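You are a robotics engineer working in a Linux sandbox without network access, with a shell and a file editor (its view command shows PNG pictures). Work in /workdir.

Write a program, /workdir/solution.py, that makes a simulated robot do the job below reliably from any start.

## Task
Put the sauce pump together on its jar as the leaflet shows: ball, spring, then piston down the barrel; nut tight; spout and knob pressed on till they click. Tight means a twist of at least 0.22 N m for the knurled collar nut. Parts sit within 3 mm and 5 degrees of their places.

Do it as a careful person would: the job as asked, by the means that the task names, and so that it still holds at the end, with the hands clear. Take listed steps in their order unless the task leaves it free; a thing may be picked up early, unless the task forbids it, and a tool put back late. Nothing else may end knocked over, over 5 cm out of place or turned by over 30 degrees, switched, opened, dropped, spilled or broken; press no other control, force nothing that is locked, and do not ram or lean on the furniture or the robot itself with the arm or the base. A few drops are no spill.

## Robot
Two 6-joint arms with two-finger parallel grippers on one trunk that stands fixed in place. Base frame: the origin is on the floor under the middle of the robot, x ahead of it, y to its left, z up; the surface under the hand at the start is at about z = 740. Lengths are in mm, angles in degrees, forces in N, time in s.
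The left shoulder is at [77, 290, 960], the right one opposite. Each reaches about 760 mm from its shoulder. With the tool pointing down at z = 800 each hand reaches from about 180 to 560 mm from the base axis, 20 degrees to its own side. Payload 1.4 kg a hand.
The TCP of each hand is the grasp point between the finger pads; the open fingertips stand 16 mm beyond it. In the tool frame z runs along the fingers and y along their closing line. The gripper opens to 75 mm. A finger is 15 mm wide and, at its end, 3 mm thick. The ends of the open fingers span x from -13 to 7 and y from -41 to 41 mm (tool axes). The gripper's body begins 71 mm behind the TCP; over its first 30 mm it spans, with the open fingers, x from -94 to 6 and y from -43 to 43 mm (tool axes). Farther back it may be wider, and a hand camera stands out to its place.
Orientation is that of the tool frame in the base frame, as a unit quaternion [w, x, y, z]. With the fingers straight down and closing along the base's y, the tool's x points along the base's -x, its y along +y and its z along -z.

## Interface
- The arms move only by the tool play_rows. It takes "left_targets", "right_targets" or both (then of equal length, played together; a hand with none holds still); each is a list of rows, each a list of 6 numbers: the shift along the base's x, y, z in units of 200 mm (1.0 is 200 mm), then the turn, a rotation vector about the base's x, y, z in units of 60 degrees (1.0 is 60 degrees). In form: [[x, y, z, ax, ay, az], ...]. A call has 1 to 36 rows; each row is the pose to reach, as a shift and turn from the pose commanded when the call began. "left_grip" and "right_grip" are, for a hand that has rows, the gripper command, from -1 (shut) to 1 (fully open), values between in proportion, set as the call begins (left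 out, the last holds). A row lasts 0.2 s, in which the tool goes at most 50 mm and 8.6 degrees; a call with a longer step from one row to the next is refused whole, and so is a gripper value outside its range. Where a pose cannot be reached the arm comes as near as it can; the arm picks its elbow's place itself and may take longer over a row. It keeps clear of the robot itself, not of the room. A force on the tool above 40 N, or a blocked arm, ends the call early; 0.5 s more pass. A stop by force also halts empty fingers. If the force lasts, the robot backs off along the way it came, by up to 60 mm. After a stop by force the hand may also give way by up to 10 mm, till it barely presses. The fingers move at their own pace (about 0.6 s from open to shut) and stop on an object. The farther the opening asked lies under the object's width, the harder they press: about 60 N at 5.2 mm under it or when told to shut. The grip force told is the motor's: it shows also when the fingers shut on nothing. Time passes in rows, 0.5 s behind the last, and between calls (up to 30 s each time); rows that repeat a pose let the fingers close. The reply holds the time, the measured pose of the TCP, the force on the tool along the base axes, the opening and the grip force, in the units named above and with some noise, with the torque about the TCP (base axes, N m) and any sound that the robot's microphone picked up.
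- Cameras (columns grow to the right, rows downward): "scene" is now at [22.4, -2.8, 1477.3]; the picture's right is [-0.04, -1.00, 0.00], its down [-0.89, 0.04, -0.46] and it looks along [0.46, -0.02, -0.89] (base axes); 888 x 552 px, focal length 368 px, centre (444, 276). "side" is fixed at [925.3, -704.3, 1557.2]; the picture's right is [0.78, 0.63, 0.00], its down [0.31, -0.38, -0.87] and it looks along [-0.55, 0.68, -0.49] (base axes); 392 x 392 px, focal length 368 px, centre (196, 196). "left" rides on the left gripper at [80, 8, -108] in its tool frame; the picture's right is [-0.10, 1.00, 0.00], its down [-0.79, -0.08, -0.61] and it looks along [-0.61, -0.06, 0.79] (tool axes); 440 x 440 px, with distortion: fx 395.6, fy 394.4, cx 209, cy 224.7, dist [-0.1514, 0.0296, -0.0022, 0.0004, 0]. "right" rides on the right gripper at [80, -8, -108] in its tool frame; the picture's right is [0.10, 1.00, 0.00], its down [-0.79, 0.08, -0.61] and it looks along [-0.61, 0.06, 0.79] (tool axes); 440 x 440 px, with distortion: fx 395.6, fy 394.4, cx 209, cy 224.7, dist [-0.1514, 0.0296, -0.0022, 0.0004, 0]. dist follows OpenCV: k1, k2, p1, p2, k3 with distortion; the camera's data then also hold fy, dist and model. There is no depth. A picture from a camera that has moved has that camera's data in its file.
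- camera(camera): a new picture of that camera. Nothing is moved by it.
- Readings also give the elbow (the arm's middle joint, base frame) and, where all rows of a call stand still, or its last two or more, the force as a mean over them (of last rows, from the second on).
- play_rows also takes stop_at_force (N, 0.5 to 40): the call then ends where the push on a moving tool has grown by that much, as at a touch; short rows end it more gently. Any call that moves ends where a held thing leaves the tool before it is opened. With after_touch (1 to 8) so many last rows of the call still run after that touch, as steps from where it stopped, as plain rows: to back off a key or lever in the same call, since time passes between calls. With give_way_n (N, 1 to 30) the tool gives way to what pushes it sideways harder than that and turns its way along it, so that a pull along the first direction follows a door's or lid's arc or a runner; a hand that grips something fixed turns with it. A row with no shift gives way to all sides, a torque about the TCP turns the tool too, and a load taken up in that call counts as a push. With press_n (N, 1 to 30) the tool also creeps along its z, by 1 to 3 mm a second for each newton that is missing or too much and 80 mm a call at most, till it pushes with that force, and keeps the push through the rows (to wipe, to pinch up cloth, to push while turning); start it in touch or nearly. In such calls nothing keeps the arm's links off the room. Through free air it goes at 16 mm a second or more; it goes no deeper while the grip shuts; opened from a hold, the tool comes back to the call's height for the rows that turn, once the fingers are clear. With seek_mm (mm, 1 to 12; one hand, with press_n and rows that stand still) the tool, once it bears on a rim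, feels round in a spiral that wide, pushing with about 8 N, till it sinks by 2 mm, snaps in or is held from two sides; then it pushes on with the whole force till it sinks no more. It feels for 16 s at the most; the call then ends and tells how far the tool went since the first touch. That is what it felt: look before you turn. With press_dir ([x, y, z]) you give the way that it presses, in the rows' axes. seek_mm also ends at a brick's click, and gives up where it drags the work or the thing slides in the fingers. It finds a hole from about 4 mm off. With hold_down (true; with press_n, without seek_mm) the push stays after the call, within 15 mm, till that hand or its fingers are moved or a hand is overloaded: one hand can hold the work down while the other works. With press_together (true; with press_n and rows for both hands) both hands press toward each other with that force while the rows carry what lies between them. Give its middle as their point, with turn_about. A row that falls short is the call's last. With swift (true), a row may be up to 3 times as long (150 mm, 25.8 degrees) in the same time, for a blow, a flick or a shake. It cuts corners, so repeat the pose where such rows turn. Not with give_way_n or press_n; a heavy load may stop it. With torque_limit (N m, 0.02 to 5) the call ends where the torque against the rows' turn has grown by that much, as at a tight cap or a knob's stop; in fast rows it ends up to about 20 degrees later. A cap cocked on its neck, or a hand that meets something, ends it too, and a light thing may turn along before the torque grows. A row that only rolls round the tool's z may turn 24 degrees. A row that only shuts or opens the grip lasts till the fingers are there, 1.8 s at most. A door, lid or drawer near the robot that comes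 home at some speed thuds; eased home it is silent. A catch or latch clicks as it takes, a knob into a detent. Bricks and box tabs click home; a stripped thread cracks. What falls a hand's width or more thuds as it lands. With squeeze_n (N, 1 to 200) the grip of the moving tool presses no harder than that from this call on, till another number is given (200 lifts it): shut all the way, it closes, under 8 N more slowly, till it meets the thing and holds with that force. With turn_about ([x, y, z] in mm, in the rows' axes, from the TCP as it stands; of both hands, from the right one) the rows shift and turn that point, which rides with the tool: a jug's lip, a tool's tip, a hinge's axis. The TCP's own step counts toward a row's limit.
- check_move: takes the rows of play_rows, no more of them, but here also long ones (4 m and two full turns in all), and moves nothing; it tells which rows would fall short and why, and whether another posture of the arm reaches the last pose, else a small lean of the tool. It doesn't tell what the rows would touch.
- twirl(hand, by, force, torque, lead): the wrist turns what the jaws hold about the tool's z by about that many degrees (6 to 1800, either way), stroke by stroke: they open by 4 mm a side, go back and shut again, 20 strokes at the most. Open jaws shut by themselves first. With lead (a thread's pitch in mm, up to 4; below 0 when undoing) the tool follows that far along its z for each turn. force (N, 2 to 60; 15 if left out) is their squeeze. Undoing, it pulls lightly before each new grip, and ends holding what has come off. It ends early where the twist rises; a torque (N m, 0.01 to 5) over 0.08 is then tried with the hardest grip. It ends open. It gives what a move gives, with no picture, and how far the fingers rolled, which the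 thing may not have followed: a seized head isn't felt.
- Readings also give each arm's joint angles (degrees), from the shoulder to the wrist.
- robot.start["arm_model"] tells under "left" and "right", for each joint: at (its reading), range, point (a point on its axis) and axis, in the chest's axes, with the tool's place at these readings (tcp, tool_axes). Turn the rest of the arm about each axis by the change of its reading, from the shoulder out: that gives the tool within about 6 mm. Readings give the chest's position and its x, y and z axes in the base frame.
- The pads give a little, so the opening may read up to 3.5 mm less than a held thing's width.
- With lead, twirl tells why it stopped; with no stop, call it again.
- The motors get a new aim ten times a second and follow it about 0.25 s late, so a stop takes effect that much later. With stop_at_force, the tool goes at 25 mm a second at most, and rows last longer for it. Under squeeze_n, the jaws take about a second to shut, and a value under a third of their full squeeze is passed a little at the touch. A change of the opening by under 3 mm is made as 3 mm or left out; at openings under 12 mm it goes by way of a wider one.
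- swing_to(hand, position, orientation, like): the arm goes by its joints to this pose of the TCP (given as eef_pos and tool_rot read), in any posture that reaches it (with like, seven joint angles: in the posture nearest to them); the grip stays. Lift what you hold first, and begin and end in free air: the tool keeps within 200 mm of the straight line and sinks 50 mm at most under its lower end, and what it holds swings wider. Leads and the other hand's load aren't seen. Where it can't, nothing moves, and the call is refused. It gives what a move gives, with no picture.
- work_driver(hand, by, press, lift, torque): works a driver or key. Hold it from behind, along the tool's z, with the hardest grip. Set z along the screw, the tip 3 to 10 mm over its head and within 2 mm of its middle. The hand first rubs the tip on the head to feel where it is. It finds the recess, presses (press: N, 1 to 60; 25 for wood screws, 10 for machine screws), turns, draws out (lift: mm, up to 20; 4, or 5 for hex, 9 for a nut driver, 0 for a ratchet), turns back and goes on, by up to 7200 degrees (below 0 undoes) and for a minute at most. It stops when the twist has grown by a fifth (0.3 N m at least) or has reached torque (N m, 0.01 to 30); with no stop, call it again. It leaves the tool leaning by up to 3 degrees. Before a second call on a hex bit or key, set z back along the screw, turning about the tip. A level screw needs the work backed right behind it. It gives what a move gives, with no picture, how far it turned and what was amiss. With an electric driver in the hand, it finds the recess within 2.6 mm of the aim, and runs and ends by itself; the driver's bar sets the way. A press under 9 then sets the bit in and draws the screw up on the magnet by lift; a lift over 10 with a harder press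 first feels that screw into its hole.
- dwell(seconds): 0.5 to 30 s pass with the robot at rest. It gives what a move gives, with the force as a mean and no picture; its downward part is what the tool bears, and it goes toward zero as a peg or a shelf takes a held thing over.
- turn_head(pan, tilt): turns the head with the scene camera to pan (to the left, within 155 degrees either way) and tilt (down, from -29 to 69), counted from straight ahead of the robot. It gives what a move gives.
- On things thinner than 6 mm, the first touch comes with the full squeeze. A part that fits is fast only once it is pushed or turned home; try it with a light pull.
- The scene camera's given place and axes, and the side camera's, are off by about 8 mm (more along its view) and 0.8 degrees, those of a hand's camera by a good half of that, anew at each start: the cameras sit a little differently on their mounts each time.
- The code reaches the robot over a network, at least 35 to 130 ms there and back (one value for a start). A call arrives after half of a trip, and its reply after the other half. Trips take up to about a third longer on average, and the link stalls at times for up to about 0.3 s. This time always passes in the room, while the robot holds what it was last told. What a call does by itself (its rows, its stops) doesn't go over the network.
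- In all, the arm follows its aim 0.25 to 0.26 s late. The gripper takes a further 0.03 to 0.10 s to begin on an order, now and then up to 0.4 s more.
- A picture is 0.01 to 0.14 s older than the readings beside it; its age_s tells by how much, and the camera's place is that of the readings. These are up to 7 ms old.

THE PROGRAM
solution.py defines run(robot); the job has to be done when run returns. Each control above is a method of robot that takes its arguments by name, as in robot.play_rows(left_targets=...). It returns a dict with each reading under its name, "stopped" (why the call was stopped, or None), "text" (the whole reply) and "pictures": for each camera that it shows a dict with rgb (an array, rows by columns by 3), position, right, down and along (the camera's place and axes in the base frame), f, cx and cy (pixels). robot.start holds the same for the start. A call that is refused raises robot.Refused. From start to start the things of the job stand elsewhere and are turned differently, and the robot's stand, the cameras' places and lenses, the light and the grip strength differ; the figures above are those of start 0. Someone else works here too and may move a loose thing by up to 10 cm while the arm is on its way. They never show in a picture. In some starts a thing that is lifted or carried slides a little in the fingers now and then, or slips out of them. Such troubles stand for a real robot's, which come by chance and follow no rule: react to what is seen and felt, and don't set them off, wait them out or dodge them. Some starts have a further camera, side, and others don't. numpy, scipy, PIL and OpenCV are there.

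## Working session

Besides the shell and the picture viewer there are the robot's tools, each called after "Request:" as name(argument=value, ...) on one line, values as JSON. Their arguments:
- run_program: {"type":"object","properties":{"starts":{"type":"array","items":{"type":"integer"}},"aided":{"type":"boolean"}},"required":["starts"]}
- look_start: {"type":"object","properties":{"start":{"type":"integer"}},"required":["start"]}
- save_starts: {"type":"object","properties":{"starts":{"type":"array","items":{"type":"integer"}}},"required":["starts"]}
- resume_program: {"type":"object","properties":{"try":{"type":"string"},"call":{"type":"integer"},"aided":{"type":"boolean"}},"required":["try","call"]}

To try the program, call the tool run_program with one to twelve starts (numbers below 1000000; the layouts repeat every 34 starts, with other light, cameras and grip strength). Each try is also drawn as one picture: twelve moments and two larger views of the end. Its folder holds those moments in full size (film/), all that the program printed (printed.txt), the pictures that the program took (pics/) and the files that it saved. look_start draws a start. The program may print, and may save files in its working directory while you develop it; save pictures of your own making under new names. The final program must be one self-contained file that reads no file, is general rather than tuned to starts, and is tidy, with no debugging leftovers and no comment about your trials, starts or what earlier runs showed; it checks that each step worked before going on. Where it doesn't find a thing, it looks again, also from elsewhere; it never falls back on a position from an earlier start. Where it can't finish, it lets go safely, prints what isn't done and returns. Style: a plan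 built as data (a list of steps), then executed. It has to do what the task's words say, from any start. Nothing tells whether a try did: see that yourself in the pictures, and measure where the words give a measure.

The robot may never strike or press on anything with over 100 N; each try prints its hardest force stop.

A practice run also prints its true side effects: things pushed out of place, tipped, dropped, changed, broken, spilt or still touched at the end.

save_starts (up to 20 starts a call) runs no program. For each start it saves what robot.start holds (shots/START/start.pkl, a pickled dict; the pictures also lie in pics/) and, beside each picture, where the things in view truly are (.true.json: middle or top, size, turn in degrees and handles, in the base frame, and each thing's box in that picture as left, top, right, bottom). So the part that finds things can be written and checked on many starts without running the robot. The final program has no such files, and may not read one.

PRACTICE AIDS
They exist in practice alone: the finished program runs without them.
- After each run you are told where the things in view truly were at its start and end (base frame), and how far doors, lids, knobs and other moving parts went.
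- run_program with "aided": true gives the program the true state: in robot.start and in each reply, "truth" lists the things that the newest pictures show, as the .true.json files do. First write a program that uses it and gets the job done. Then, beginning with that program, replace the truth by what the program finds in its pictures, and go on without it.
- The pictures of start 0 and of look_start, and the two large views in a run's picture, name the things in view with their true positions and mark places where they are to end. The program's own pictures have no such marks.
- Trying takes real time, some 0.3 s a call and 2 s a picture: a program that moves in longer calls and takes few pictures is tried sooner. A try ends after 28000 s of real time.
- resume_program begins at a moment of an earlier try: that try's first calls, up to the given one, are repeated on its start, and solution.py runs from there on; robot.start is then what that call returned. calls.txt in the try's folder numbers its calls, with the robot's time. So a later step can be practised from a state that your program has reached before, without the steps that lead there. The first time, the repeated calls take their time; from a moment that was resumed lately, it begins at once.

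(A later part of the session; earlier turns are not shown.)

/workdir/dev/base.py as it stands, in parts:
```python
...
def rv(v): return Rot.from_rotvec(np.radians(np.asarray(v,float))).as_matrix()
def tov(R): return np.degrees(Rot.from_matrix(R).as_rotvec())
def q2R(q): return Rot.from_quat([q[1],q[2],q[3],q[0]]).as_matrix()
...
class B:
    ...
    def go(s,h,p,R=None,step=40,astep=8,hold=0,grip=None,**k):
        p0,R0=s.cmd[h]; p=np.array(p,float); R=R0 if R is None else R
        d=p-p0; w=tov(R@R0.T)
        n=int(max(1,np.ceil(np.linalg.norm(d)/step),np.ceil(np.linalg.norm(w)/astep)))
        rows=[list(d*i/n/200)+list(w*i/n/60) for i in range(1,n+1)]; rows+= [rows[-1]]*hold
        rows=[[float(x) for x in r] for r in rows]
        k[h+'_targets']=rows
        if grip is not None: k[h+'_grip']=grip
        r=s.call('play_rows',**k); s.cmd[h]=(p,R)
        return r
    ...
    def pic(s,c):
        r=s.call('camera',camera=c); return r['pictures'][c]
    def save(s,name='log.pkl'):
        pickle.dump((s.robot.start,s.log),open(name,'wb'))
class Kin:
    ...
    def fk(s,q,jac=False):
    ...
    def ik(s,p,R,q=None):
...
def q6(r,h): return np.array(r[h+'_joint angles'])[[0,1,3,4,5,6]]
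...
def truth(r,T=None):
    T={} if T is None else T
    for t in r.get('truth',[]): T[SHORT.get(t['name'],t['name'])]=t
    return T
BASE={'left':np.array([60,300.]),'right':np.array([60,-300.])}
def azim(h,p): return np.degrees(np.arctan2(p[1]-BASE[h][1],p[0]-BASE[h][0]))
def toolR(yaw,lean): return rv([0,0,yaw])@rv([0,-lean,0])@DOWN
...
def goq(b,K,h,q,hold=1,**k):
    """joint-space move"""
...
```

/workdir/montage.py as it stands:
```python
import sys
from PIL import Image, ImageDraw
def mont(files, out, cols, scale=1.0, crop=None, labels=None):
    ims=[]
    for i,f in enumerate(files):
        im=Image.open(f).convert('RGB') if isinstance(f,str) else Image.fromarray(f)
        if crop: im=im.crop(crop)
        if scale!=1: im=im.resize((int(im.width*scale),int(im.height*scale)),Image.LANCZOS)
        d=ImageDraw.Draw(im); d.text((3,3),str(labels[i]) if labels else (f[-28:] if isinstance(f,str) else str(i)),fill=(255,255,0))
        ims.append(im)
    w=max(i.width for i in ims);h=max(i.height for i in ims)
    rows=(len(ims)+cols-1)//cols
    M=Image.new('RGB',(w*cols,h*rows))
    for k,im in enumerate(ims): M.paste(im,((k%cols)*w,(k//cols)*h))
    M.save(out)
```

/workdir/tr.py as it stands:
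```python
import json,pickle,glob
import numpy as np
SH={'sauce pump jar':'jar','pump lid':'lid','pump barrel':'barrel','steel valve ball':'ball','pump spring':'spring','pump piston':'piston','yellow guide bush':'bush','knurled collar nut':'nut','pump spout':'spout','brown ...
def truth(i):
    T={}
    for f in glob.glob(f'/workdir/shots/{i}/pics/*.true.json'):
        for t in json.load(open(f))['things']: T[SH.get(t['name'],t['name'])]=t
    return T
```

```bash
cd /workdir; ls -l --time-style=full-iso runs/006*/log.pkl runs/006*/solution.py; cat > dev/sfm.py <<'E'
import sys; sys.path.insert(0,'/workdir/dev')
from base import *
from scipy.optimize import least_squares
from scipy.sparse import lil_matrix
def KD(p): return np.array([[p['f'],0,p['cx']],[0,p.get('fy',p['f']),p['cy']],[0,0,1]]),np.array(p.get('dist',np.zeros(5)))
def camR(p):
    u,_,v=np.linalg.svd(np.array([p['right'],p['down'],p['along']]).T); return u@v
def load(d,h):
    st,log=pickle.load(open(d+'/log.pkl','rb')); idx=pickle.load(open(d+'/idx.pkl','rb'))
    V=[]
    for t,i in idx:
        V.append(dict(tag=t,pic=log[i][2]['pictures'][h],r=log[i-1][2]))
    return st,V
def feats(V):
    med=np.max([v['pic']['rgb'].max(2) for v in V],0); mask=(cv2.erode((med>150).astype(np.uint8),np.ones((11,11))))
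    S=cv2.SIFT_create(contrastThreshold=0.02)
    for v in V:
        g=cv2.cvtColor(v['pic']['rgb'],cv2.COLOR_RGB2GRAY); k,d=S.detectAndCompute(g,mask)
        K,D=KD(v['pic']); uv=np.array([x.pt for x in k])-0.25+0.5*0
        v['xy']=cv2.undistortPoints(uv[:,None],K,D)[:,0]; v['d']=d; v['sz']=np.array([x.size for x in k])
def match(a,b):
    m=cv2.BFMatcher().knnMatch(a['d'],b['d'],k=2); return np.array([(x.queryIdx,x.trainIdx) for x,y in m if x.distance<.7*y.distance]).reshape(-1,2)
if __name__=='__main__':
  for d in sys.argv[1:]:
    st,V=load(d,'left'); feats(V); Kn=Kin(st,'left')
    # mount as reported
    for v in V[:1]+V[-2:]:
        p=np.array(v['r']['left_eef_pos']);R=q2R(v['r']['left_tool_rot']); print(R.T@(v['pic']['position']-p),tov(R.T@camR(v['pic'])))
    a=V[0]
    for v in V[1:13]:
        m=match(a,v); x=np.c_[a['xy'][m[:,0]],np.ones(len(m))]; y=v['xy'][m[:,1]]
        Ra,Rb=camR(a['pic']),camR(v['pic'])
        # points at approx depth 300
        X=a['pic']['position']+(x*300)@Ra.T
        def res(w):
            Y=(X-v['pic']['position'])@(rv(w)@Rb); return ((Y[:,:2]/Y[:,2:]-y)*395).ravel()
        s=least_squares(res,np.zeros(3),loss='soft_l1',f_scale=.3)
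        print(v['tag'],len(m),'dq',q6(v['r'],'left')-q6(a['r'],'left'),'unexplained rot',s.x,'rms',np.median(np.abs(s.fun)).round(2), v['pic']['age_s'])
E
python3 dev/sfm.py runs/006_start18 runs/006_start19
```

```text
-rw-r--r-- 1 agent agent 45730244 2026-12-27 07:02:29.090155983 +0000 runs/006_start18/log.pkl
-rw-r--r-- 1 agent agent     5740 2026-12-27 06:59:52.654281126 +0000 runs/006_start18/solution.py
-rw-r--r-- 1 agent agent 45730164 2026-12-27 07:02:24.902156171 +0000 runs/006_start19/log.pkl
-rw-r--r-- 1 agent agent     5740 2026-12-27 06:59:52.822454369 +0000 runs/006_start19/solution.py
[  79.8     8.32 -108.93] [-28.35 -31.32  91.85]
[  80.11    7.36 -108.67] [-28.45 -31.36  91.7 ]
[  80.23    7.67 -108.72] [-28.43 -31.34  91.76]
j0+1 280 dq [-0.1  0.6 -0.6  0.   0.1  0.3] unexplained rot [-0.01  0.03 -0.19] rms 0.39 0.082
j0-1 239 dq [-0.7  0.7 -0.7  0.   0.  -0.2] unexplained rot [ 0.04 -0.06 -0.23] rms 0.44 0.096
j1+1 210 dq [-0.6  1.2 -0.3 -0.8  0.  -0.1] unexplained rot [ 0.06 -0.29 -0.18] rms 0.82 0.087
j1-1 237 dq [-0.3  0.7 -0.3 -1.   0.   0.1] unexplained rot [ 0.1  -0.16 -0.14] rms 0.72 0.102
j2+1 234 dq [-0.1  1.  -0.3 -0.6  0.1  0.3] unexplained rot [ 0.08 -0.17  0.12] rms 0.64 0.096
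j2-1 257 dq [-0.3  0.5  0.4 -1.1  0.   0.4] unexplained rot [-0.04 -0.28 -0.34] rms 0.61 0.078
j3+1 247 dq [-0.3  0.5 -0.3 -0.3  0.   0.2] unexplained rot [-0.05 -0.05 -0.33] rms 0.39 0.092
j3-1 244 dq [-0.4  0.5 -0.2 -0.7  0.   0.2] unexplained rot [ 0.1  -0.04 -0.12] rms 0.54 0.097
j4+1 224 dq [-0.3  0.5 -0.2 -0.5  0.4  0.2] unexplained rot [ 0.1  -0.18 -0.18] rms 0.45 0.101
j4-1 232 dq [-0.2  0.5 -0.1 -0.7 -0.2  0.4] unexplained rot [ 0.05 -0.14  0.08] rms 0.47 0.106
j5+1 241 dq [-0.2  0.5 -0.2 -0.7 -0.1  0.6] unexplained rot [ 0.06 -0.16  0.1 ] rms 0.52 0.11
j5-1 277 dq [-0.3  0.5  0.  -0.8 -0.1 -0.1] unexplained rot [ 0.01 -0.37 -0.3 ] rms 0.44 0.101
[  79.13    7.6  -108.26] [-28.46 -31.43  91.79]
[  79.16    8.17 -108.33] [-28.45 -31.4   91.77]
[  79.34    8.24 -108.76] [-28.32 -31.48  91.82]
j0+1 196 dq [ 0.2  0.4 -0.3 -0.3 -0.2 -0.2] unexplained rot [-0.09 -0.05 -0.36] rms 0.28 0.112
j0-1 216 dq [ 0.   0.4 -0.3 -0.3 -0.1  0.2] unexplained rot [-0.05  0.02  0.15] rms 0.24 0.112
j1+1 214 dq [ 0.5  0.3 -0.2 -0.3  0.3  0.4] unexplained rot [ 0.05 -0.01  0.22] rms 0.29 0.112
j1-1 196 dq [ 0.2 -0.1 -0.1 -0.3  0.  -0.1] unexplained rot [-0.09  0.04 -0.14] rms 0.25 0.092
j2+1 216 dq [ 0.4  0.2  0.3 -0.4  0.   0.3] unexplained rot [ 0.01 -0.12  0.08] rms 0.31 0.092
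j2-1 194 dq [ 0.4  0.1 -0.3 -0.4  0.   0.3] unexplained rot [-0.02  0.05  0.08] rms 0.34 0.092
j3+1 213 dq [ 0.4  0.2 -0.8  0.3  0.   0.2] unexplained rot [-0.01  0.21 -0.02] rms 0.21 0.093
j3-1 198 dq [ 0.4  0.2 -0.5 -0.5  0.   0.2] unexplained rot [-0.    0.1   0.22] rms 0.32 0.093
j4+1 209 dq [ 0.3  0.2 -0.2 -0.4  0.6  0.2] unexplained rot [0.03 0.01 0.05] rms 0.26 0.116
j4-1 197 dq [ 0.3  0.2 -0.2 -0.3 -0.1  0.1] unexplained rot [-0.04 -0.01  0.05] rms 0.28 0.116
j5+1 202 dq [ 0.4  0.2 -0.3 -0.3  0.   0.7] unexplained rot [-0.09  0.08  0.21] rms 0.41 0.106
j5-1 214 dq [ 0.4  0.2 -0.4 -0.2  0.2  0.1] unexplained rot [-0.06 -0.    0.01] rms 0.33 0.107
```

```bash
cd /workdir; cat > dev/sfm2.py <<'E'
from sfm import *
from scipy.sparse.csgraph import connected_components
from scipy.sparse import coo_matrix, eye, bmat
from scipy.sparse.linalg import spsolve
def skew(v):
    z=np.zeros(len(v)); return np.stack([z,-v[:,2],v[:,1],v[:,2],z,-v[:,0],-v[:,1],v[:,0],z],1).reshape(-1,3,3)
for d in sys.argv[1:]:
    st,V=load(d,'left'); feats(V); n=len(V)
    off=np.cumsum([0]+[len(v['xy']) for v in V]); E=[]
    for i in range(n):
        for j in range(i):
            m=match(V[i],V[j])
            if len(m)<15: continue
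            Em,inl=cv2.findEssentialMat(V[i]['xy'][m[:,0]],V[j]['xy'][m[:,1]],np.eye(3),cv2.RANSAC,.999,1/395)
            if inl is None or inl.sum()<14: continue
            E.append(m[inl.ravel()>0]+[off[i],off[j]])
    E=np.vstack(E); _,lab=connected_components(coo_matrix((np.ones(len(E)),E.T),shape=(off[-1],)*2),directed=False)
    cam=np.repeat(np.arange(n),np.diff(off)); xy=np.vstack([v['xy'] for v in V])
    C=np.array([v['pic']['position'] for v in V]); R=np.array([camR(v['pic']) for v in V]); C0,R0=C.copy(),R.copy()
    X=[];O=[]
    for l in np.where(np.bincount(lab)>=4)[0]:
        k=np.where(lab==l)[0]; u,c=np.unique(cam[k],return_counts=True); k=k[np.isin(cam[k],u[c==1])]
        if (cam[k]>12).sum()<3: continue
        dr=np.einsum('nij,nj->ni',R[cam[k]],np.c_[xy[k],np.ones(len(k))]); dr/=np.linalg.norm(dr,axis=1)[:,None]
        A=np.eye(3)-dr[:,:,None]*dr[:,None]; x=np.linalg.solve(A.sum(0),np.einsum('nij,nj->i',A,C[cam[k]]))
        if (((x-C[cam[k]])*dr).sum(1)<100).any(): continue
        O+= [(len(X),kk) for kk in k]; X.append(x)
    X=np.array(X);O=np.array(O); pi=O[:,0]; ci=cam[O[:,1]]; ob=xy[O[:,1]]; m=len(X); print(m,len(O))
    for it in range(45):
        s=max(.4,20*.8**it)
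        D=X[pi]-C[ci]; Y=np.einsum('nji,nj->ni',R[ci],D); r=(Y[:,:2]/Y[:,2:]-ob)*395
        w=1/np.sqrt(1+(r**2).sum(1)/s**2)/s*(Y[:,2]>30)
        P=np.zeros((len(Y),2,3));P[:,0,0]=P[:,1,1]=1/Y[:,2];P[:,:,2]=-Y[:,:2]/Y[:,2:]**2;P=P@R[ci].transpose(0,2,1)*395*w[:,None,None]
        Jc=np.concatenate([-P,P@skew(D)*np.pi/180],2); rows=np.arange(2*len(Y)).reshape(-1,2,1)
        J=coo_matrix((np.r_[Jc.ravel(),P.ravel()],(np.r_[np.repeat(rows,6,2).ravel(),np.repeat(rows,3,2).ravel()],np.r_[(ci[:,None,None]*6+np.arange(6)+0*rows).ravel(),(6*n+pi[:,None,None]*3+np.arange(3)+0*rows).ravel()])),shape=(2*len(Y),6*n+3*m)).tocsr()
        pw=np.r_[np.tile([1/15**2]*3+[1/8**2]*3,n),np.full(3*m,1e-5)]; pe=np.r_[np.c_[C-C0,tov(R@R0.transpose(0,2,1))].ravel(),np.zeros(3*m)]
        from scipy.sparse import diags
        dx=-spsolve((J.T@J+diags(pw)).tocsc(),J.T@(r*w[:,None]).ravel()+pw*pe)
        dc=dx[:6*n].reshape(n,6); C+=dc[:,:3]; R=rv(dc[:,3:])@R; X+=dx[6*n:].reshape(m,3)
    e=np.linalg.norm(r,axis=1); print('med',np.median(e),(e<1).mean())
    cnt=np.bincount(ci[e<1],minlength=n)
    print(np.c_[C-C0,tov(R@R0.transpose(0,2,1)),tov(R0.transpose(0,2,1)@R),cnt][12::4])
    pickle.dump((C,R,C0,R0,cnt,X,pi,ci,ob,e,np.array([q6(v['r'],'left') for v in V]),Kin(st,'left')),open(d+'/ba.pkl','wb'))
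E
cd dev; time python3 sfm2.py ../runs/006_start18 ../runs/006_start19
```

```text
748 9927
med 0.33315389248140226 0.7080689029918404
[[ -0.51   0.05  -0.33  -1.16  -1.11   0.27  -1.2   -0.26  -1.06 163.  ]
 [  0.32   3.94   6.75  -0.37  -0.68   0.33  -0.72   0.44   0.06 123.  ]
 [  2.53   2.46   6.85  -1.05  -0.88  -0.06  -1.25  -0.1   -0.56 100.  ]
 [ -0.51   2.05   3.87  -0.7   -1.1    0.2   -1.08  -0.26  -0.71 127.  ]
 [  0.74   0.26   0.71  -0.47  -1.5    0.57  -1.58   0.32  -0.46  62.  ]
 [  5.56  -0.29   3.57  -0.06  -1.42   0.9   -1.52   0.44  -0.58  47.  ]
 [  1.59  -1.66   6.67  -1.6   -0.15   0.7    0.55  -0.16  -1.65  57.  ]
 [ -2.66  -2.43  -2.83  -0.56  -2.06   0.75  -1.96   1.08  -0.38  92.  ]
 [ -1.7   -0.1    0.36  -0.44  -1.22   1.07  -0.76  -0.29  -1.47  19.  ]
 [  4.6    0.97   3.36  -0.48  -1.21   1.06  -1.37   0.4   -0.88  55.  ]
 [ -0.64  -0.9    1.43  -1.66  -0.4   -0.06  -0.62  -0.57  -1.48 157.  ]
 [ -1.8    0.14   1.45  -0.54  -1.31   0.41  -1.38   0.46  -0.23  95.  ]
 [  0.45   1.94   1.86  -1.19  -0.55   0.    -1.04  -0.28  -0.74 134.  ]
 [  1.29   0.98   1.46  -0.41  -0.75   0.37  -0.7    0.57   0.19 124.  ]
 [  1.29  -3.48  -1.53  -0.63  -0.68   0.99  -0.69   0.07  -1.16  93.  ]
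 [ -1.84  -0.25  -2.29  -0.6   -1.63   1.2   -1.68   1.14  -0.59  57.  ]]
581 7194
med 0.312985731099259 0.7035029190992493
[[  0.47   0.65   1.25   0.85   0.66   0.23   0.74   0.57   0.58 114.  ]
 [  0.25  -1.36  -5.58  -0.44   1.2    0.48   0.6    0.02  -1.22  90.  ]
 [  0.92  -0.99  -3.73   0.53   0.82  -0.04   0.94  -0.16   0.21  93.  ]
 [ -0.04  -0.83   1.57   0.34   1.52   0.23   1.47   0.53   0.18  41.  ]
 [  0.24  -0.85  -1.56  -0.31   1.34  -0.3    1.25  -0.59  -0.26  52.  ]
 [ -4.83  -1.57  -2.65   0.06   0.82  -0.34   0.86  -0.12   0.21  37.  ]
 [ -0.74   2.39  -2.41   1.96  -0.29   0.07  -1.1    0.91   1.36  52.  ]
 [ -0.7    2.07  -1.69  -0.72   1.54   0.19   1.15  -0.71  -1.04  55.  ]
 [ -2.25 -12.71  -7.91   2.08  -0.26   1.1   -1.82   1.5    0.24  14.  ]
 [ -3.46   0.82  -0.28   0.51   0.69  -0.42   0.79   0.08   0.52  43.  ]
 [  0.82   2.1    0.77   1.81   0.26  -0.17   0.46   0.46   1.71 124.  ]
 [  1.25  -0.4   -3.57  -0.43   1.25   0.33   1.    -0.21  -0.9   73.  ]
 [  1.25  -1.07   0.79   0.96   0.57   0.24   0.97   0.4    0.44 133.  ]
 [  3.11  -2.57  -3.64  -0.7    1.37  -0.14   0.11  -0.78  -1.33  77.  ]
 [ -1.47  -0.8    1.86   1.49   0.1   -0.29  -0.17   0.82   1.26  75.  ]
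 [  1.4    2.01  -0.82  -0.44   1.1   -0.32   0.66  -0.94  -0.43  32.  ]]
real	4m8.939s
user	4m22.694s
sys	0m3.985s
```

```bash
cd /workdir; cat > dev/sfm3.py <<'E'
from sfm import *
for d in sys.argv[1:]:
    C,R,C0,R0,cnt,X,pi,ci,ob,e,Q,K=pickle.load(open(d+'/ba.pkl','rb'))
    st,log=pickle.load(open(d+'/log.pkl','rb'))
    ok=e<1.2; n=len(C)
    # refine q from the reported camera pose (picture-time readings)
    FK=[K.fk(q) for q in Q]
    Mp=np.mean([f[1].T@(c-f[0]) for f,c in zip(FK,C0)],0); MR=Rot.from_matrix([f[1].T@r for f,r in zip(FK,R0)]).mean().as_matrix()
    Q=np.array([K.ik(c-r@MR.T@Mp,r@MR.T,q)[0] for c,r,q in zip(C0,R0,Q)])
    sg=np.sign(np.diff(Q,axis=0,prepend=Q[:1]))*(np.abs(np.diff(Q,axis=0,prepend=Q[:1]))>2)
    def lev(q):
        R=np.eye(3); t=np.zeros(3); ax=[];pt=[]
        for a,p,dd in zip(K.ax,K.pt,np.radians(q-K.at)):
            ax.append(R@a); pt.append(R@p+t); M=cv2.Rodrigues(a*dd)[0]; t=t+R@(p-M@p); R=R@M
        P=R@K.p0+t; Rt=R@K.R0; hand=P+Rt@[-35,0,-110]
        ms=[(1.2,(pt[1]+pt[2])/2,1),(1.0,(pt[2]+pt[3])/2,2),(.45,(pt[3]+pt[4])/2,3),(.4,pt[4],4),(.8,hand,5)]
        return np.array([sum(m*np.cross(c-pt[j],[0,0,-9.81e-3])@ax[j] for m,c,l in ms if l>=j) for j in range(6)])
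    TQ=np.array([lev(q) for q in Q]); print(TQ[13:].mean(0),TQ[13:].std(0))
    use=[i for i in range(13,n) if cnt[i]>=40]
    def model(x,i):
        q=Q[i]+x[:6]+x[6:12]*TQ[i]+x[12:18]*sg[i]+x[31:37]*np.tanh(TQ[i]/.05); p,Rt=K.fk(q)
        c=p+Rt@(Mp+x[18:21]); r=Rt@rv(x[21:24])@MR
        G=rv(x[24:27]); return (1+x[30]/100)*G@(c-[500,200,900])+[500,200,900]+x[27:30],G@r
    sel=[np.where(ok&(ci==i))[0][:60] for i in range(n)]
    def res(x,S):
        o=[]
        for i in use:
            c,r=model(x,i); Y=(X[pi[sel[i]]]-c)@r; o.append(((Y[:,:2]/Y[:,2:]-ob[sel[i]])*395).ravel()/np.sqrt(len(Y))*2)
        return np.r_[np.concatenate(o),x/S]
    for name,s1,s2,s3,s4 in (('gauge+mount',1e-4,1e-4,1e-4,1e-4),('+off',3,1e-4,1e-4,1e-4),('+flex',3,1,1e-4,1e-4),('+lash',3,1,.5,1e-4),('+glash',3,1,.5,.5)):
        S=np.r_[[s1]*6,[s2]*6,[s3]*6,[4]*3,[.6]*3,[5]*3,[30]*3,3,[s4]*6]
        s=least_squares(lambda z:res(z*S,S),np.zeros(37),loss='soft_l1',max_nfev=15); x=s.x*S
        pe=np.array([np.r_[model(x,i)[0]-C[i],tov(model(x,i)[1]@R[i].T)] for i in use])
        print(name,'px rms',np.sqrt((s.fun[:-37]**2).sum()/4/len(use)).round(2),'pose sd',pe.std(0)); print('   off',x[:6],'flex',x[6:12],'lash',x[12:18],'gl',x[31:37],'\n   mount',x[18:24],'gauge',x[24:31])
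    # plane check: table points
    G=rv(x[24:27]); Xw=((X-[500,200,900]-x[27:30])/(1+x[30]/100))@G+[500,200,900]
    t=Xw[(np.abs(Xw[:,2]-745)<25)&(np.abs(Xw[:,0]-600)<400)]; print(len(t),np.percentile(t[:,2],[10,30,50,70,90]))
E
cd dev; time python3 sfm3.py ../runs/006_start18 ../runs/006_start19
```

```text
[ 0.    8.31  5.8   0.53 -0.   -0.  ] [0.   2.14 0.15 0.16 0.07 0.01]
gauge+mount px rms 6.03 pose sd [5.13 2.77 4.07 0.86 0.82 0.26]
   off [ 0. -0. -0. -0. -0. -0.] flex [-0.  0. -0. -0.  0.  0.] lash [-0.  0. -0.  0. -0.  0.] gl [ 0. -0. -0. -0.  0.  0.] 
   mount [ 5.54  3.69 -6.43  0.33 -1.22 -2.01] gauge [ 0.4   0.15 -1.17  5.43 -9.48 -6.11 -0.02]
+off px rms 1.09 pose sd [1.2  1.21 2.15 0.13 0.24 0.17]
   off [-0.23  0.3   0.72 -3.14 -1.57  1.11] flex [0. 0. 0. 0. 0. 0.] lash [-0.  0. -0. -0.  0.  0.] gl [ 0.  0. -0. -0. -0.  0.] 
   mount [ 6.03  1.24 -5.68  0.23 -0.66 -0.09] gauge [ 1.27  1.5  -0.28 -8.09  6.32  1.67 -2.89]
+flex px rms 1.06 pose sd [1.28 1.37 2.34 0.09 0.26 0.17]
   off [-0.2  -0.38  0.89 -2.98 -1.55  1.19] flex [ 0.    0.05 -0.    0.46  1.23 -0.03] lash [-0. -0. -0.  0.  0.  0.] gl [-0.  0.  0. -0. -0. -0.] 
   mount [ 3.62  0.93 -2.94  0.18 -0.37 -0.08] gauge [ 1.19  0.95 -0.33 -6.76  5.9   3.22 -2.24]
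+lash px rms 0.84 pose sd [1.34 1.19 2.17 0.08 0.24 0.14]
   off [-0.22  0.49  0.21 -2.91 -1.56  1.03] flex [0.   0.03 0.02 0.47 1.13 0.07] lash [-0.13 -0.01 -0.    0.01 -0.07 -0.05] gl [ 0.  0.  0. -0.  0.  0.] 
   mount [ 1.47  0.88 -4.72  0.17 -0.21 -0.08] gauge [ 1.12  0.54 -0.17 -8.52  5.65  4.02 -1.86]
+glash px rms 0.84 pose sd [1.36 1.22 2.18 0.08 0.25 0.14]
   off [-0.22  0.4   0.3  -2.83 -1.56  1.01] flex [-0.    0.04  0.01  0.5   0.45  0.01] lash [-0.13 -0.01 -0.    0.01 -0.06 -0.05] gl [ 0.    0.01  0.01 -0.06  0.09  0.06] 
   mount [ 1.44  0.87 -4.53  0.17 -0.21 -0.08] gauge [ 1.13  0.56 -0.15 -8.42  5.59  3.83 -1.85]
220 [732.81 740.86 747.05 751.61 763.85]
[ 0.    8.31  5.8   0.53 -0.   -0.  ] [0.   2.15 0.15 0.16 0.07 0.01]
gauge+mount px rms 7.45 pose sd [9.97 3.65 3.99 1.16 1.1  0.22]
   off [-0.  0.  0.  0.  0. -0.] flex [-0. -0.  0.  0. -0.  0.] lash [-0. -0.  0. -0.  0.  0.] gl [ 0.  0.  0.  0. -0.  0.] 
   mount [ -1.7  -10.68   0.76  -0.37   0.32   1.59] gauge [ 0.21  0.26  1.87 -5.18 15.14  4.7  -1.19]
+off px rms 1.29 pose sd [1.08 1.25 1.38 0.2  0.17 0.17]
   off [ 0.24 -0.31  0.29  2.59  1.97 -0.75] flex [-0.  0.  0.  0.  0.  0.] lash [-0. -0.  0. -0.  0.  0.] gl [-0. -0.  0. -0.  0. -0.] 
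   mount [ 1.78  1.83  4.65  0.02 -0.84 -0.05] gauge [-1.49 -0.82  0.41 13.75 -7.81  4.27  1.37]
+flex px rms 1.24 pose sd [0.8  1.12 1.26 0.12 0.14 0.16]
   off [ 0.26 -0.31  0.02  2.56  1.95 -0.67] flex [-0.    0.03  0.04  0.5   1.6  -0.29] lash [-0. -0.  0. -0.  0.  0.] gl [-0. -0. -0. -0.  0. -0.] 
   mount [-0.35  1.42  7.98 -0.04 -0.51 -0.04] gauge [-1.57 -1.61  0.37 13.9  -7.87  9.95  1.89]
+lash px rms 0.8 pose sd [0.69 0.9  1.28 0.11 0.12 0.12]
   off [ 0.23  0.2  -0.7   3.03  1.95 -0.86] flex [-0.    0.03  0.04  0.36  1.24 -0.11] lash [-0.15 -0.03 -0.01 -0.01 -0.02 -0.06] gl [-0.  0.  0.  0.  0. -0.] 
   mount [-2.35  1.46  3.98 -0.02 -0.37 -0.04] gauge [-1.63 -1.88  0.53 13.69 -8.2   5.56  2.44]
+glash px rms 0.78 pose sd [0.72 0.9  1.27 0.1  0.12 0.12]
   off [ 0.23  0.12 -0.53  2.93  1.94 -0.87] flex [-0.    0.03  0.02  0.5   0.3  -0.02] lash [-0.15 -0.04 -0.01 -0.01  0.01 -0.06] gl [-0.    0.   -0.01  0.06  0.16 -0.08] 
   mount [-2.02  1.4   5.85 -0.03 -0.36 -0.04] gauge [-1.62 -1.87  0.55 13.61 -8.21  7.23  2.47]
131 [741.26 748.3  757.09 761.94 766.36]
real	0m40.101s
user	0m49.009s
sys	0m0.276s
```

```bash
cd /workdir
cat > dev/p4.py <<'E'
def travel(b,K,h,p,R,zs=935):
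    q1,e=K.ik(np.array(p,float),R)
    if e>.5: return False
    def lift(q):
        p,R=K.fk(q)
        if p[2]>=zs: return q
        p=p.copy(); p[2]=zs
        for i in range(40):
            q2,e=K.ik(p,R,q)
            if e<.5: return q2
            p[:2]+=(BASE[h]-p[:2])*.015
        return q
    q0=K.ik(*b.cmd[h],q6(b.r,h))[0]
    return goq(b,K,h,lift(q0),0) and goq(b,K,h,lift(q1),0) and goq(b,K,h,q1,2)
def run(robot):
    b=B(robot); K={h:Kin(robot.start,h) for h in BASE}
    T=truth(robot.start); idx=[]
    def snap(n,h):
        b.pic(h); truth(b.r,T); idx.append((n,h,len(b.log)-1))
    # the right gripper seen by the left camera
    for yaw in (0,90,-45,45):
        travel(b,K['right'],'right',[350,-110,960],toolR(yaw,0))
        for p,y,l in (([350,130,985],-90,35),([350,130,1060],-90,35),):
            if travel(b,K['left'],'left',p,toolR(y,l)): snap('grip%d'%yaw,'left')
        snap('grip','scene')
    travel(b,K['right'],'right',[300,-400,980],toolR(-20,0))
    for g in (1,.5,0,-.5,-1):
        b.go('left',b.cmd['left'][0],grip=g,hold=5); snap('gap','left')
    b.go('left',b.cmd['left'][0],grip=1,hold=4)
    for n in ['jar','spring','ball','lid','barrel','piston','bush','nut','knob','spout']:
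        if n not in T: print('no',n); continue
        c=np.array(T[n]['centre']); h='left' if n in('lid','ball','spring','jar','barrel') else 'right'
        if n=='piston': travel(b,K['left'],'left',[260,420,990],toolR(30,0))
        top=T[n]['foot_top_z'][1]
        if n=='jar': c[2]=860
        for yaw,lean in ((0,-12),(0,10),(0,28),(65,10),(-65,10)):
            R=toolR(azim(h,c)+yaw,lean); al=R@np.array([-.6,0,.8])
            for d in range(30,200,5):
                p=c-al*d; cam=p+R@[80,0,-108]
                if p[2]-16>top+5 and p[2]>790 and cam[2]>(905 if min(np.linalg.norm(x[:2]-T[m]['centre'][:2]) for x in(p,cam) for m in('jar','barrel','piston') if m!=n)<130 else 800) and (p[2]>893 or np.linalg.norm(p[:2]-T['jar']['centre'][:2])>130): break
            if travel(b,K[h],h,p,R): snap(n,h)
            else: print('unreach',n,yaw,lean)
    pickle.dump((idx,T),open('idx.pkl','wb'))
    b.save()
E
cat dev/base.py dev/p4.py > solution.py
```

```text
(no output)
```

Request:
run_program(starts=[28], aided=true)

```text
start 28: the program ran to its end; ended at 149 s after 140 calls; force stops 1, the hardest at 40 N; side effects: none; picture: runs/007_start28/film.png
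truly, at the start (base frame, mm): sauce pump jar middle [383.0, 98.0, 810.0], turned -72.0 degrees; pump lid middle [368.0, 440.0, 766.0], turned 45.0 degrees; pump barrel middle [395.0, 240.0, 805.0], turned -136.0 degrees; steel valve ball middle [265.0, 210.0, 772.0], turned -90.0 degrees; pump spring middle [223.0, 68.0, 782.0], turned 160.0 degrees; pump piston middle [357.0, -61.0, 793.0], turned -67.0 degrees; yellow guide bush middle [294.0, -45.0, 762.0], turned -126.0 degrees; knurled collar nut middle [409.0, -189.0, 765.0], turned -97.0 degrees; pump spout middle [396.0, -274.0, 779.0], turned -70.0 degrees; brown pump knob middle [222.0, -260.0, 760.0], turned -100.0 degrees; green pump board middle [345.0, 50.0, 759.0], turned -90.0 degrees
truly, at the end (base frame, mm): sauce pump jar middle [383.0, 98.0, 810.0], turned -72.0 degrees; pump lid middle [368.0, 440.0, 766.0], turned 45.0 degrees; pump barrel middle [395.0, 240.0, 805.0], turned -136.0 degrees; steel valve ball middle [265.0, 210.0, 772.0], turned -90.0 degrees; pump spring middle [223.0, 68.0, 782.0], turned 160.0 degrees; pump piston middle [357.0, -61.0, 793.0], turned -67.0 degrees; yellow guide bush middle [294.0, -45.0, 762.0], turned -126.0 degrees; knurled collar nut middle [409.0, -189.0, 765.0], turned -97.0 degrees; pump spout middle [396.0, -274.0, 779.0], turned -70.0 degrees; brown pump knob middle [222.0, -260.0, 760.0], turned -100.0 degrees; green pump board middle [345.0, 50.0, 759.0], turned -90.0 degrees
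-65 10
SHORT ['stops so far: 1, the hardest at 40 N'] None
unreach lid 0 -12
SHORT ['stops so far: 1, the hardest at 40 N'] None
unreach lid 0 10
SHORT ['stops so far: 1, the hardest at 40 N'] None
unreach lid 0 28
SHORT ['stops so far: 1, the hardest at 40 N'] None
unreach lid 65 10
SHORT ['stops so far: 1, the hardest at 40 N'] None
unreach lid -65 10
SHORT ['stops so far: 1, the hardest at 40 N'] None
unreach barrel 0 -12
SHORT ['stops so far: 1, the hardest at 40 N'] None
unreach barrel 0 10
SHORT ['stops so far: 1, the hardest at 40 N'] None
unreach barrel 0 28
SHORT ['stops so far: 1, the hardest at 40 N'] None
unreach barrel 65 10
SHORT ['stops so far: 1, the hardest at 40 N'] None
unreach barrel -65 10
SHORT ['stops so far: 1, the hardest at 40 N'] None
SHORT ['stops so far: 1, the hardest at 40 N'] None
unreach piston 0 -12
SHORT ['stops so far: 1, the hardest at 40 N'] None
unreach piston 0 10
SHORT ['stops so far: 1, the hardest at 40 N'] None
unreach piston 0 28
SHORT ['stops so far: 1, the hardest at 40 N'] None
unreach piston 65 10
SHORT ['stops so far: 1, the hardest at 40 N'] None
unreach piston -65 10
SHORT ['stops so far: 1, the hardest at 40 N'] None
unreach bush 0 -12
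SHORT ['stops so far: 1, the hardest at 40 N'] None
unreach bush 0 10
SHORT ['stops so far: 1, the hardest at 40 N'] None
unreach bush 0 28
SHORT ['stops so far: 1, the hardest at 40 N'] None
unreach bush 65 10
SHORT ['stops so far: 1, the hardest at 40 N'] None
unreach bush -65 10
SHORT ['stops so far: 1, the hardest at 40 N'] None
unreach nut 0 -12
SHORT ['stops so far: 1, the hardest at 40 N'] None
unreach nut 0 10
SHORT ['stops so far: 1, the hardest at 40 N'] None
unreach nut 0 28
SHORT ['stops so far: 1, the hardest at 40 N'] None
unreach nut 65 10
SHORT ['stops so far: 1, the hardest at 40 N'] None
unreach nut -65 10
SHORT ['stops so far: 1, the hardest at 40 N'] None
unreach knob 0 -12
SHORT ['stops so far: 1, the hardest at 40 N'] None
unreach knob 0 10
unreach knob 0 28
SHORT ['stops so far: 1, the hardest at 40 N'] None
unreach knob 65 10
SHORT ['stops so far: 1, the hardest at 40 N'] None
unreach knob -65 10
SHORT ['stops so far: 1, the hardest at 40 N'] None
unreach spout 0 -12
SHORT ['stops so far: 1, the hardest at 40 N'] None
unreach spout 0 10
SHORT ['stops so far: 1, the hardest at 40 N'] None
unreach spout 0 28
SHORT ['stops so far: 1, the hardest at 40 N'] None
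unreach spout 65 10
SHORT ['stops so far: 1, the hardest at 40 N'] None
unreach spout -65 10
```

```bash
cd /workdir; head -12 runs/007_start28/printed.txt | cut -c1-420; python3 - <<'E'
import sys; sys.path.insert(0,'/workdir/dev')
from base import *
from montage import *
st,log=pickle.load(open('/workdir/runs/007_start28/log.pkl','rb'))
idx,T=pickle.load(open('/workdir/runs/007_start28/idx.pkl','rb'))
ims=[];lab=[]
for n,h,i in idx:
    if h=='scene': continue
    im=log[i][2]['pictures'][h]['rgb'][::-1,::-1]
    ims.append((255*(im/255.)**.55).astype(np.uint8)); lab.append(f'{i} {n}')
print(lab)
mont(ims[:12],'v/a.png',4,1,None,lab)
for i,(n,k,r) in enumerate(log):
    if r.get('stopped'): print(i,r['text'])
E
```

```text
SHORT ["left hand out of reach, approached as far as the arm can: row 2 (row 2: the arm would meet the robot's body; short by 8.0 mm and 0.0 degrees)"] None
unreach spring 0 10
SHORT ["left hand out of reach, approached as far as the arm can: row 3 (row 3: the arm would meet the robot's body; short by 17.0 mm and 5.0 degrees)"] None
unreach spring 0 28
SHORT ["left hand out of reach, approached as far as the arm can: row 2 (row 2: the arm would meet the robot's body; short by 10.0 mm and 0.0 degrees)"] None
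unreach spring 65 10
SHORT ['stops so far: 1, the hardest at 40 N', 'stopped in row 5 (left hand): the force on the tool passed its limit at 40 N (the readings are from after the stop); the commanded pose is now the measured one'] stopped in row 5 (left hand): the force on the tool passed its limit at 40 N (the readings are from after the stop); the commanded pose is now the measured one
unreach ball 0 -12
SHORT ['stops so far: 1, the hardest at 40 N'] None
unreach ball 0 10
SHORT ['stops so far: 1, the hardest at 40 N'] None
unreach ball 0 28
['6 grip0', '10 grip0', '18 grip90', '22 grip90', '30 grip-45', '34 grip-45', '42 grip45', '46 grip45', '52 gap', '54 gap', '56 gap', '58 gap', '60 gap', '65 jar', '69 jar', '73 jar', '77 jar', '81 jar', '85 spring', '97 spring']
100 time_s: 116.8
left_eef_pos: [255.4, 212.3, 837.2]
left_tool_rot: [-0.101, 0.209, 0.973, 0.017]
left_ft_force: [0.4, -0.3, 1.0]
left_moment: [0.02, 0.0, -0.04]
left_finger_gap: 75.1
left_finger_force: 0.0
left_joint angles: [23.9, 18.0, 0.0, 121.6, 52.2, 89.6, -0.4]
left_elbow: [153.0, 258.9, 1211.0]
right_eef_pos: [300.9, -400.5, 978.9]
right_tool_rot: [-0.003, 0.172, 0.985, -0.001]
right_ft_force: [0.3, 0.7, -0.4]
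right_moment: [0.0, -0.02, -0.02]
right_finger_gap: 75.1
right_finger_force: 0.0
right_joint angles: [-22.1, 7.4, 0.0, 97.0, 75.9, 90.2, -2.3]
right_elbow: [109.9, -320.2, 1221.9]
left joints allow a turn about the tool's z of: [120.0, -120.0]
chest position: [-0.0, 0.0, 960.0]
chest axes: [[1.0, 0.0, 0.0], [0.0, 1.0, 0.0], [0.0, 0.0, 1.0]]
head pan, tilt: [8.0, 62.4]
stops so far: 1, the hardest at 40 N
stopped in row 5 (left hand): the force on the tool passed its limit at 40 N (the readings are from after the stop); the commanded pose is now the measured one
```

View /workdir/v/a.png

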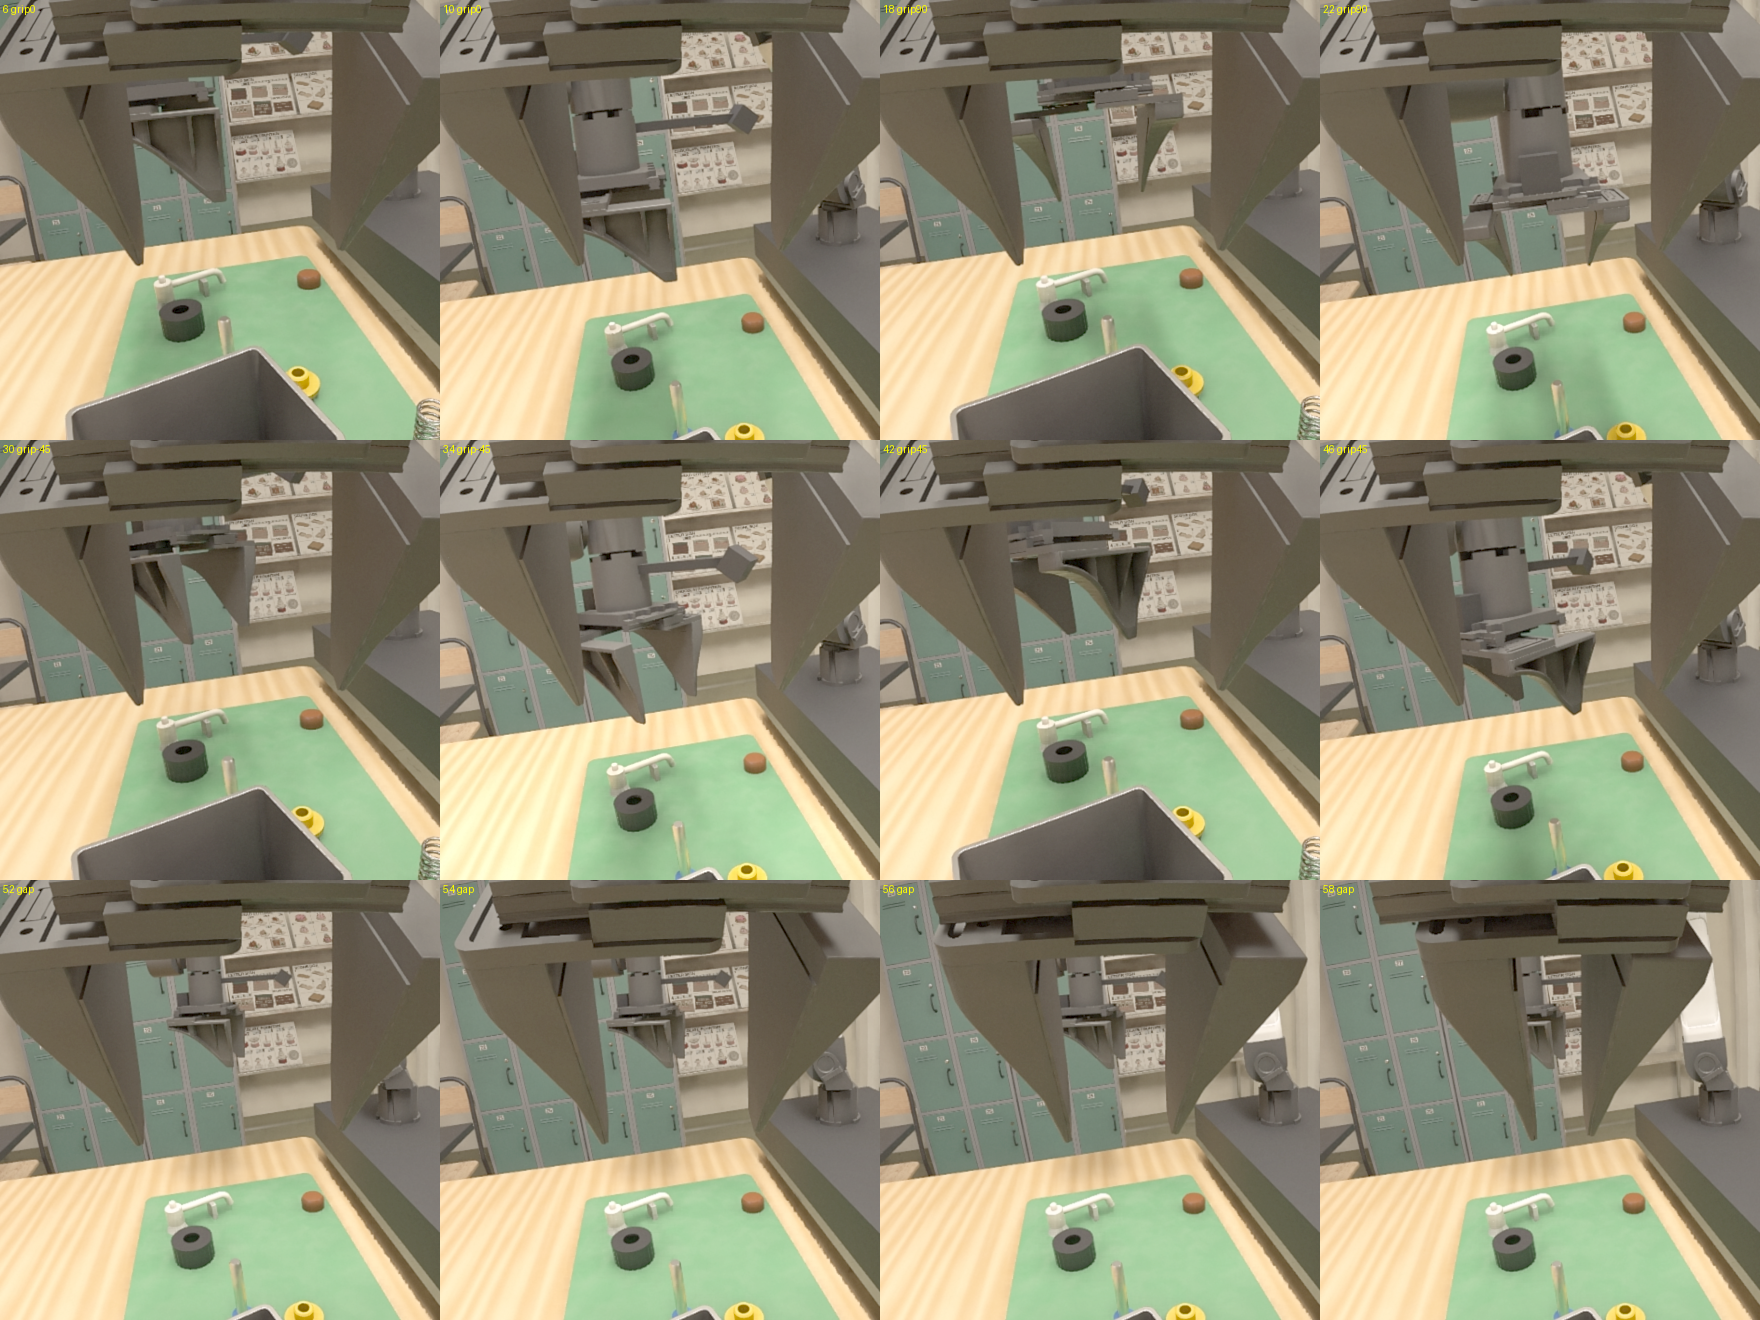

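```bash
cd /workdir; python3 - <<'E'
import sys; sys.path.insert(0,'/workdir/dev')
from sfm import *
from montage import *
st,log=pickle.load(open('/workdir/runs/007_start28/log.pkl','rb'))
out=[]
def rect(i,cam,origin,ex,ey,W=(-130,130),H=(-220,40),s=3):
    p=log[i][2]['pictures'][cam]; j=max(k for k in range(i) if log[k][0]=='play_rows'); r=log[j][2]
    P=np.array(r['right_eef_pos']);R=q2R(r['right_tool_rot'])
    a,b=np.meshgrid(np.arange(W[0],W[1],1/s),np.arange(H[0],H[1],1/s))
    X=(np.array(origin)+a[...,None]*np.array(ex)+b[...,None]*np.array(ey))@R.T+P
    K,D=KD(p); Y=(X.reshape(-1,3)-p['position'])@camR(p)
    uv=cv2.projectPoints(Y,np.zeros(3),np.zeros(3),K,D)[0].reshape(a.shape+(2,)).astype(np.float32)
    im=cv2.remap((255*(p['rgb']/255.)**.55).astype(np.uint8),uv[...,0],uv[...,1],cv2.INTER_CUBIC)
    for x in range(W[0]+10,W[1],20):
        im[::4,(x-W[0])*s]=(255,0,0); cv2.putText(im,str(x),((x-W[0])*s,30),0,.4,(255,255,0))
    for y in range(H[0],H[1],20):
        im[(y-H[0])*s,::4]=(255,0,0); cv2.putText(im,str(y),(0,(y-H[0])*s),0,.4,(255,255,0))
    out.append(im)
rect(6,'left',[0,40,0],[1,0,0],[0,0,1],H=(-160,40)); rect(10,'left',[0,0,0],[1,0,0],[0,0,1],H=(-160,40)); rect(18,'left',[-20,0,0],[0,1,0],[0,0,1],H=(-160,40)); rect(22,'left',[-44,0,0],[0,1,0],[0,0,1],H=(-160,40))
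mont(out,'v/a.png',2)
E
```

```text
(no output)
```

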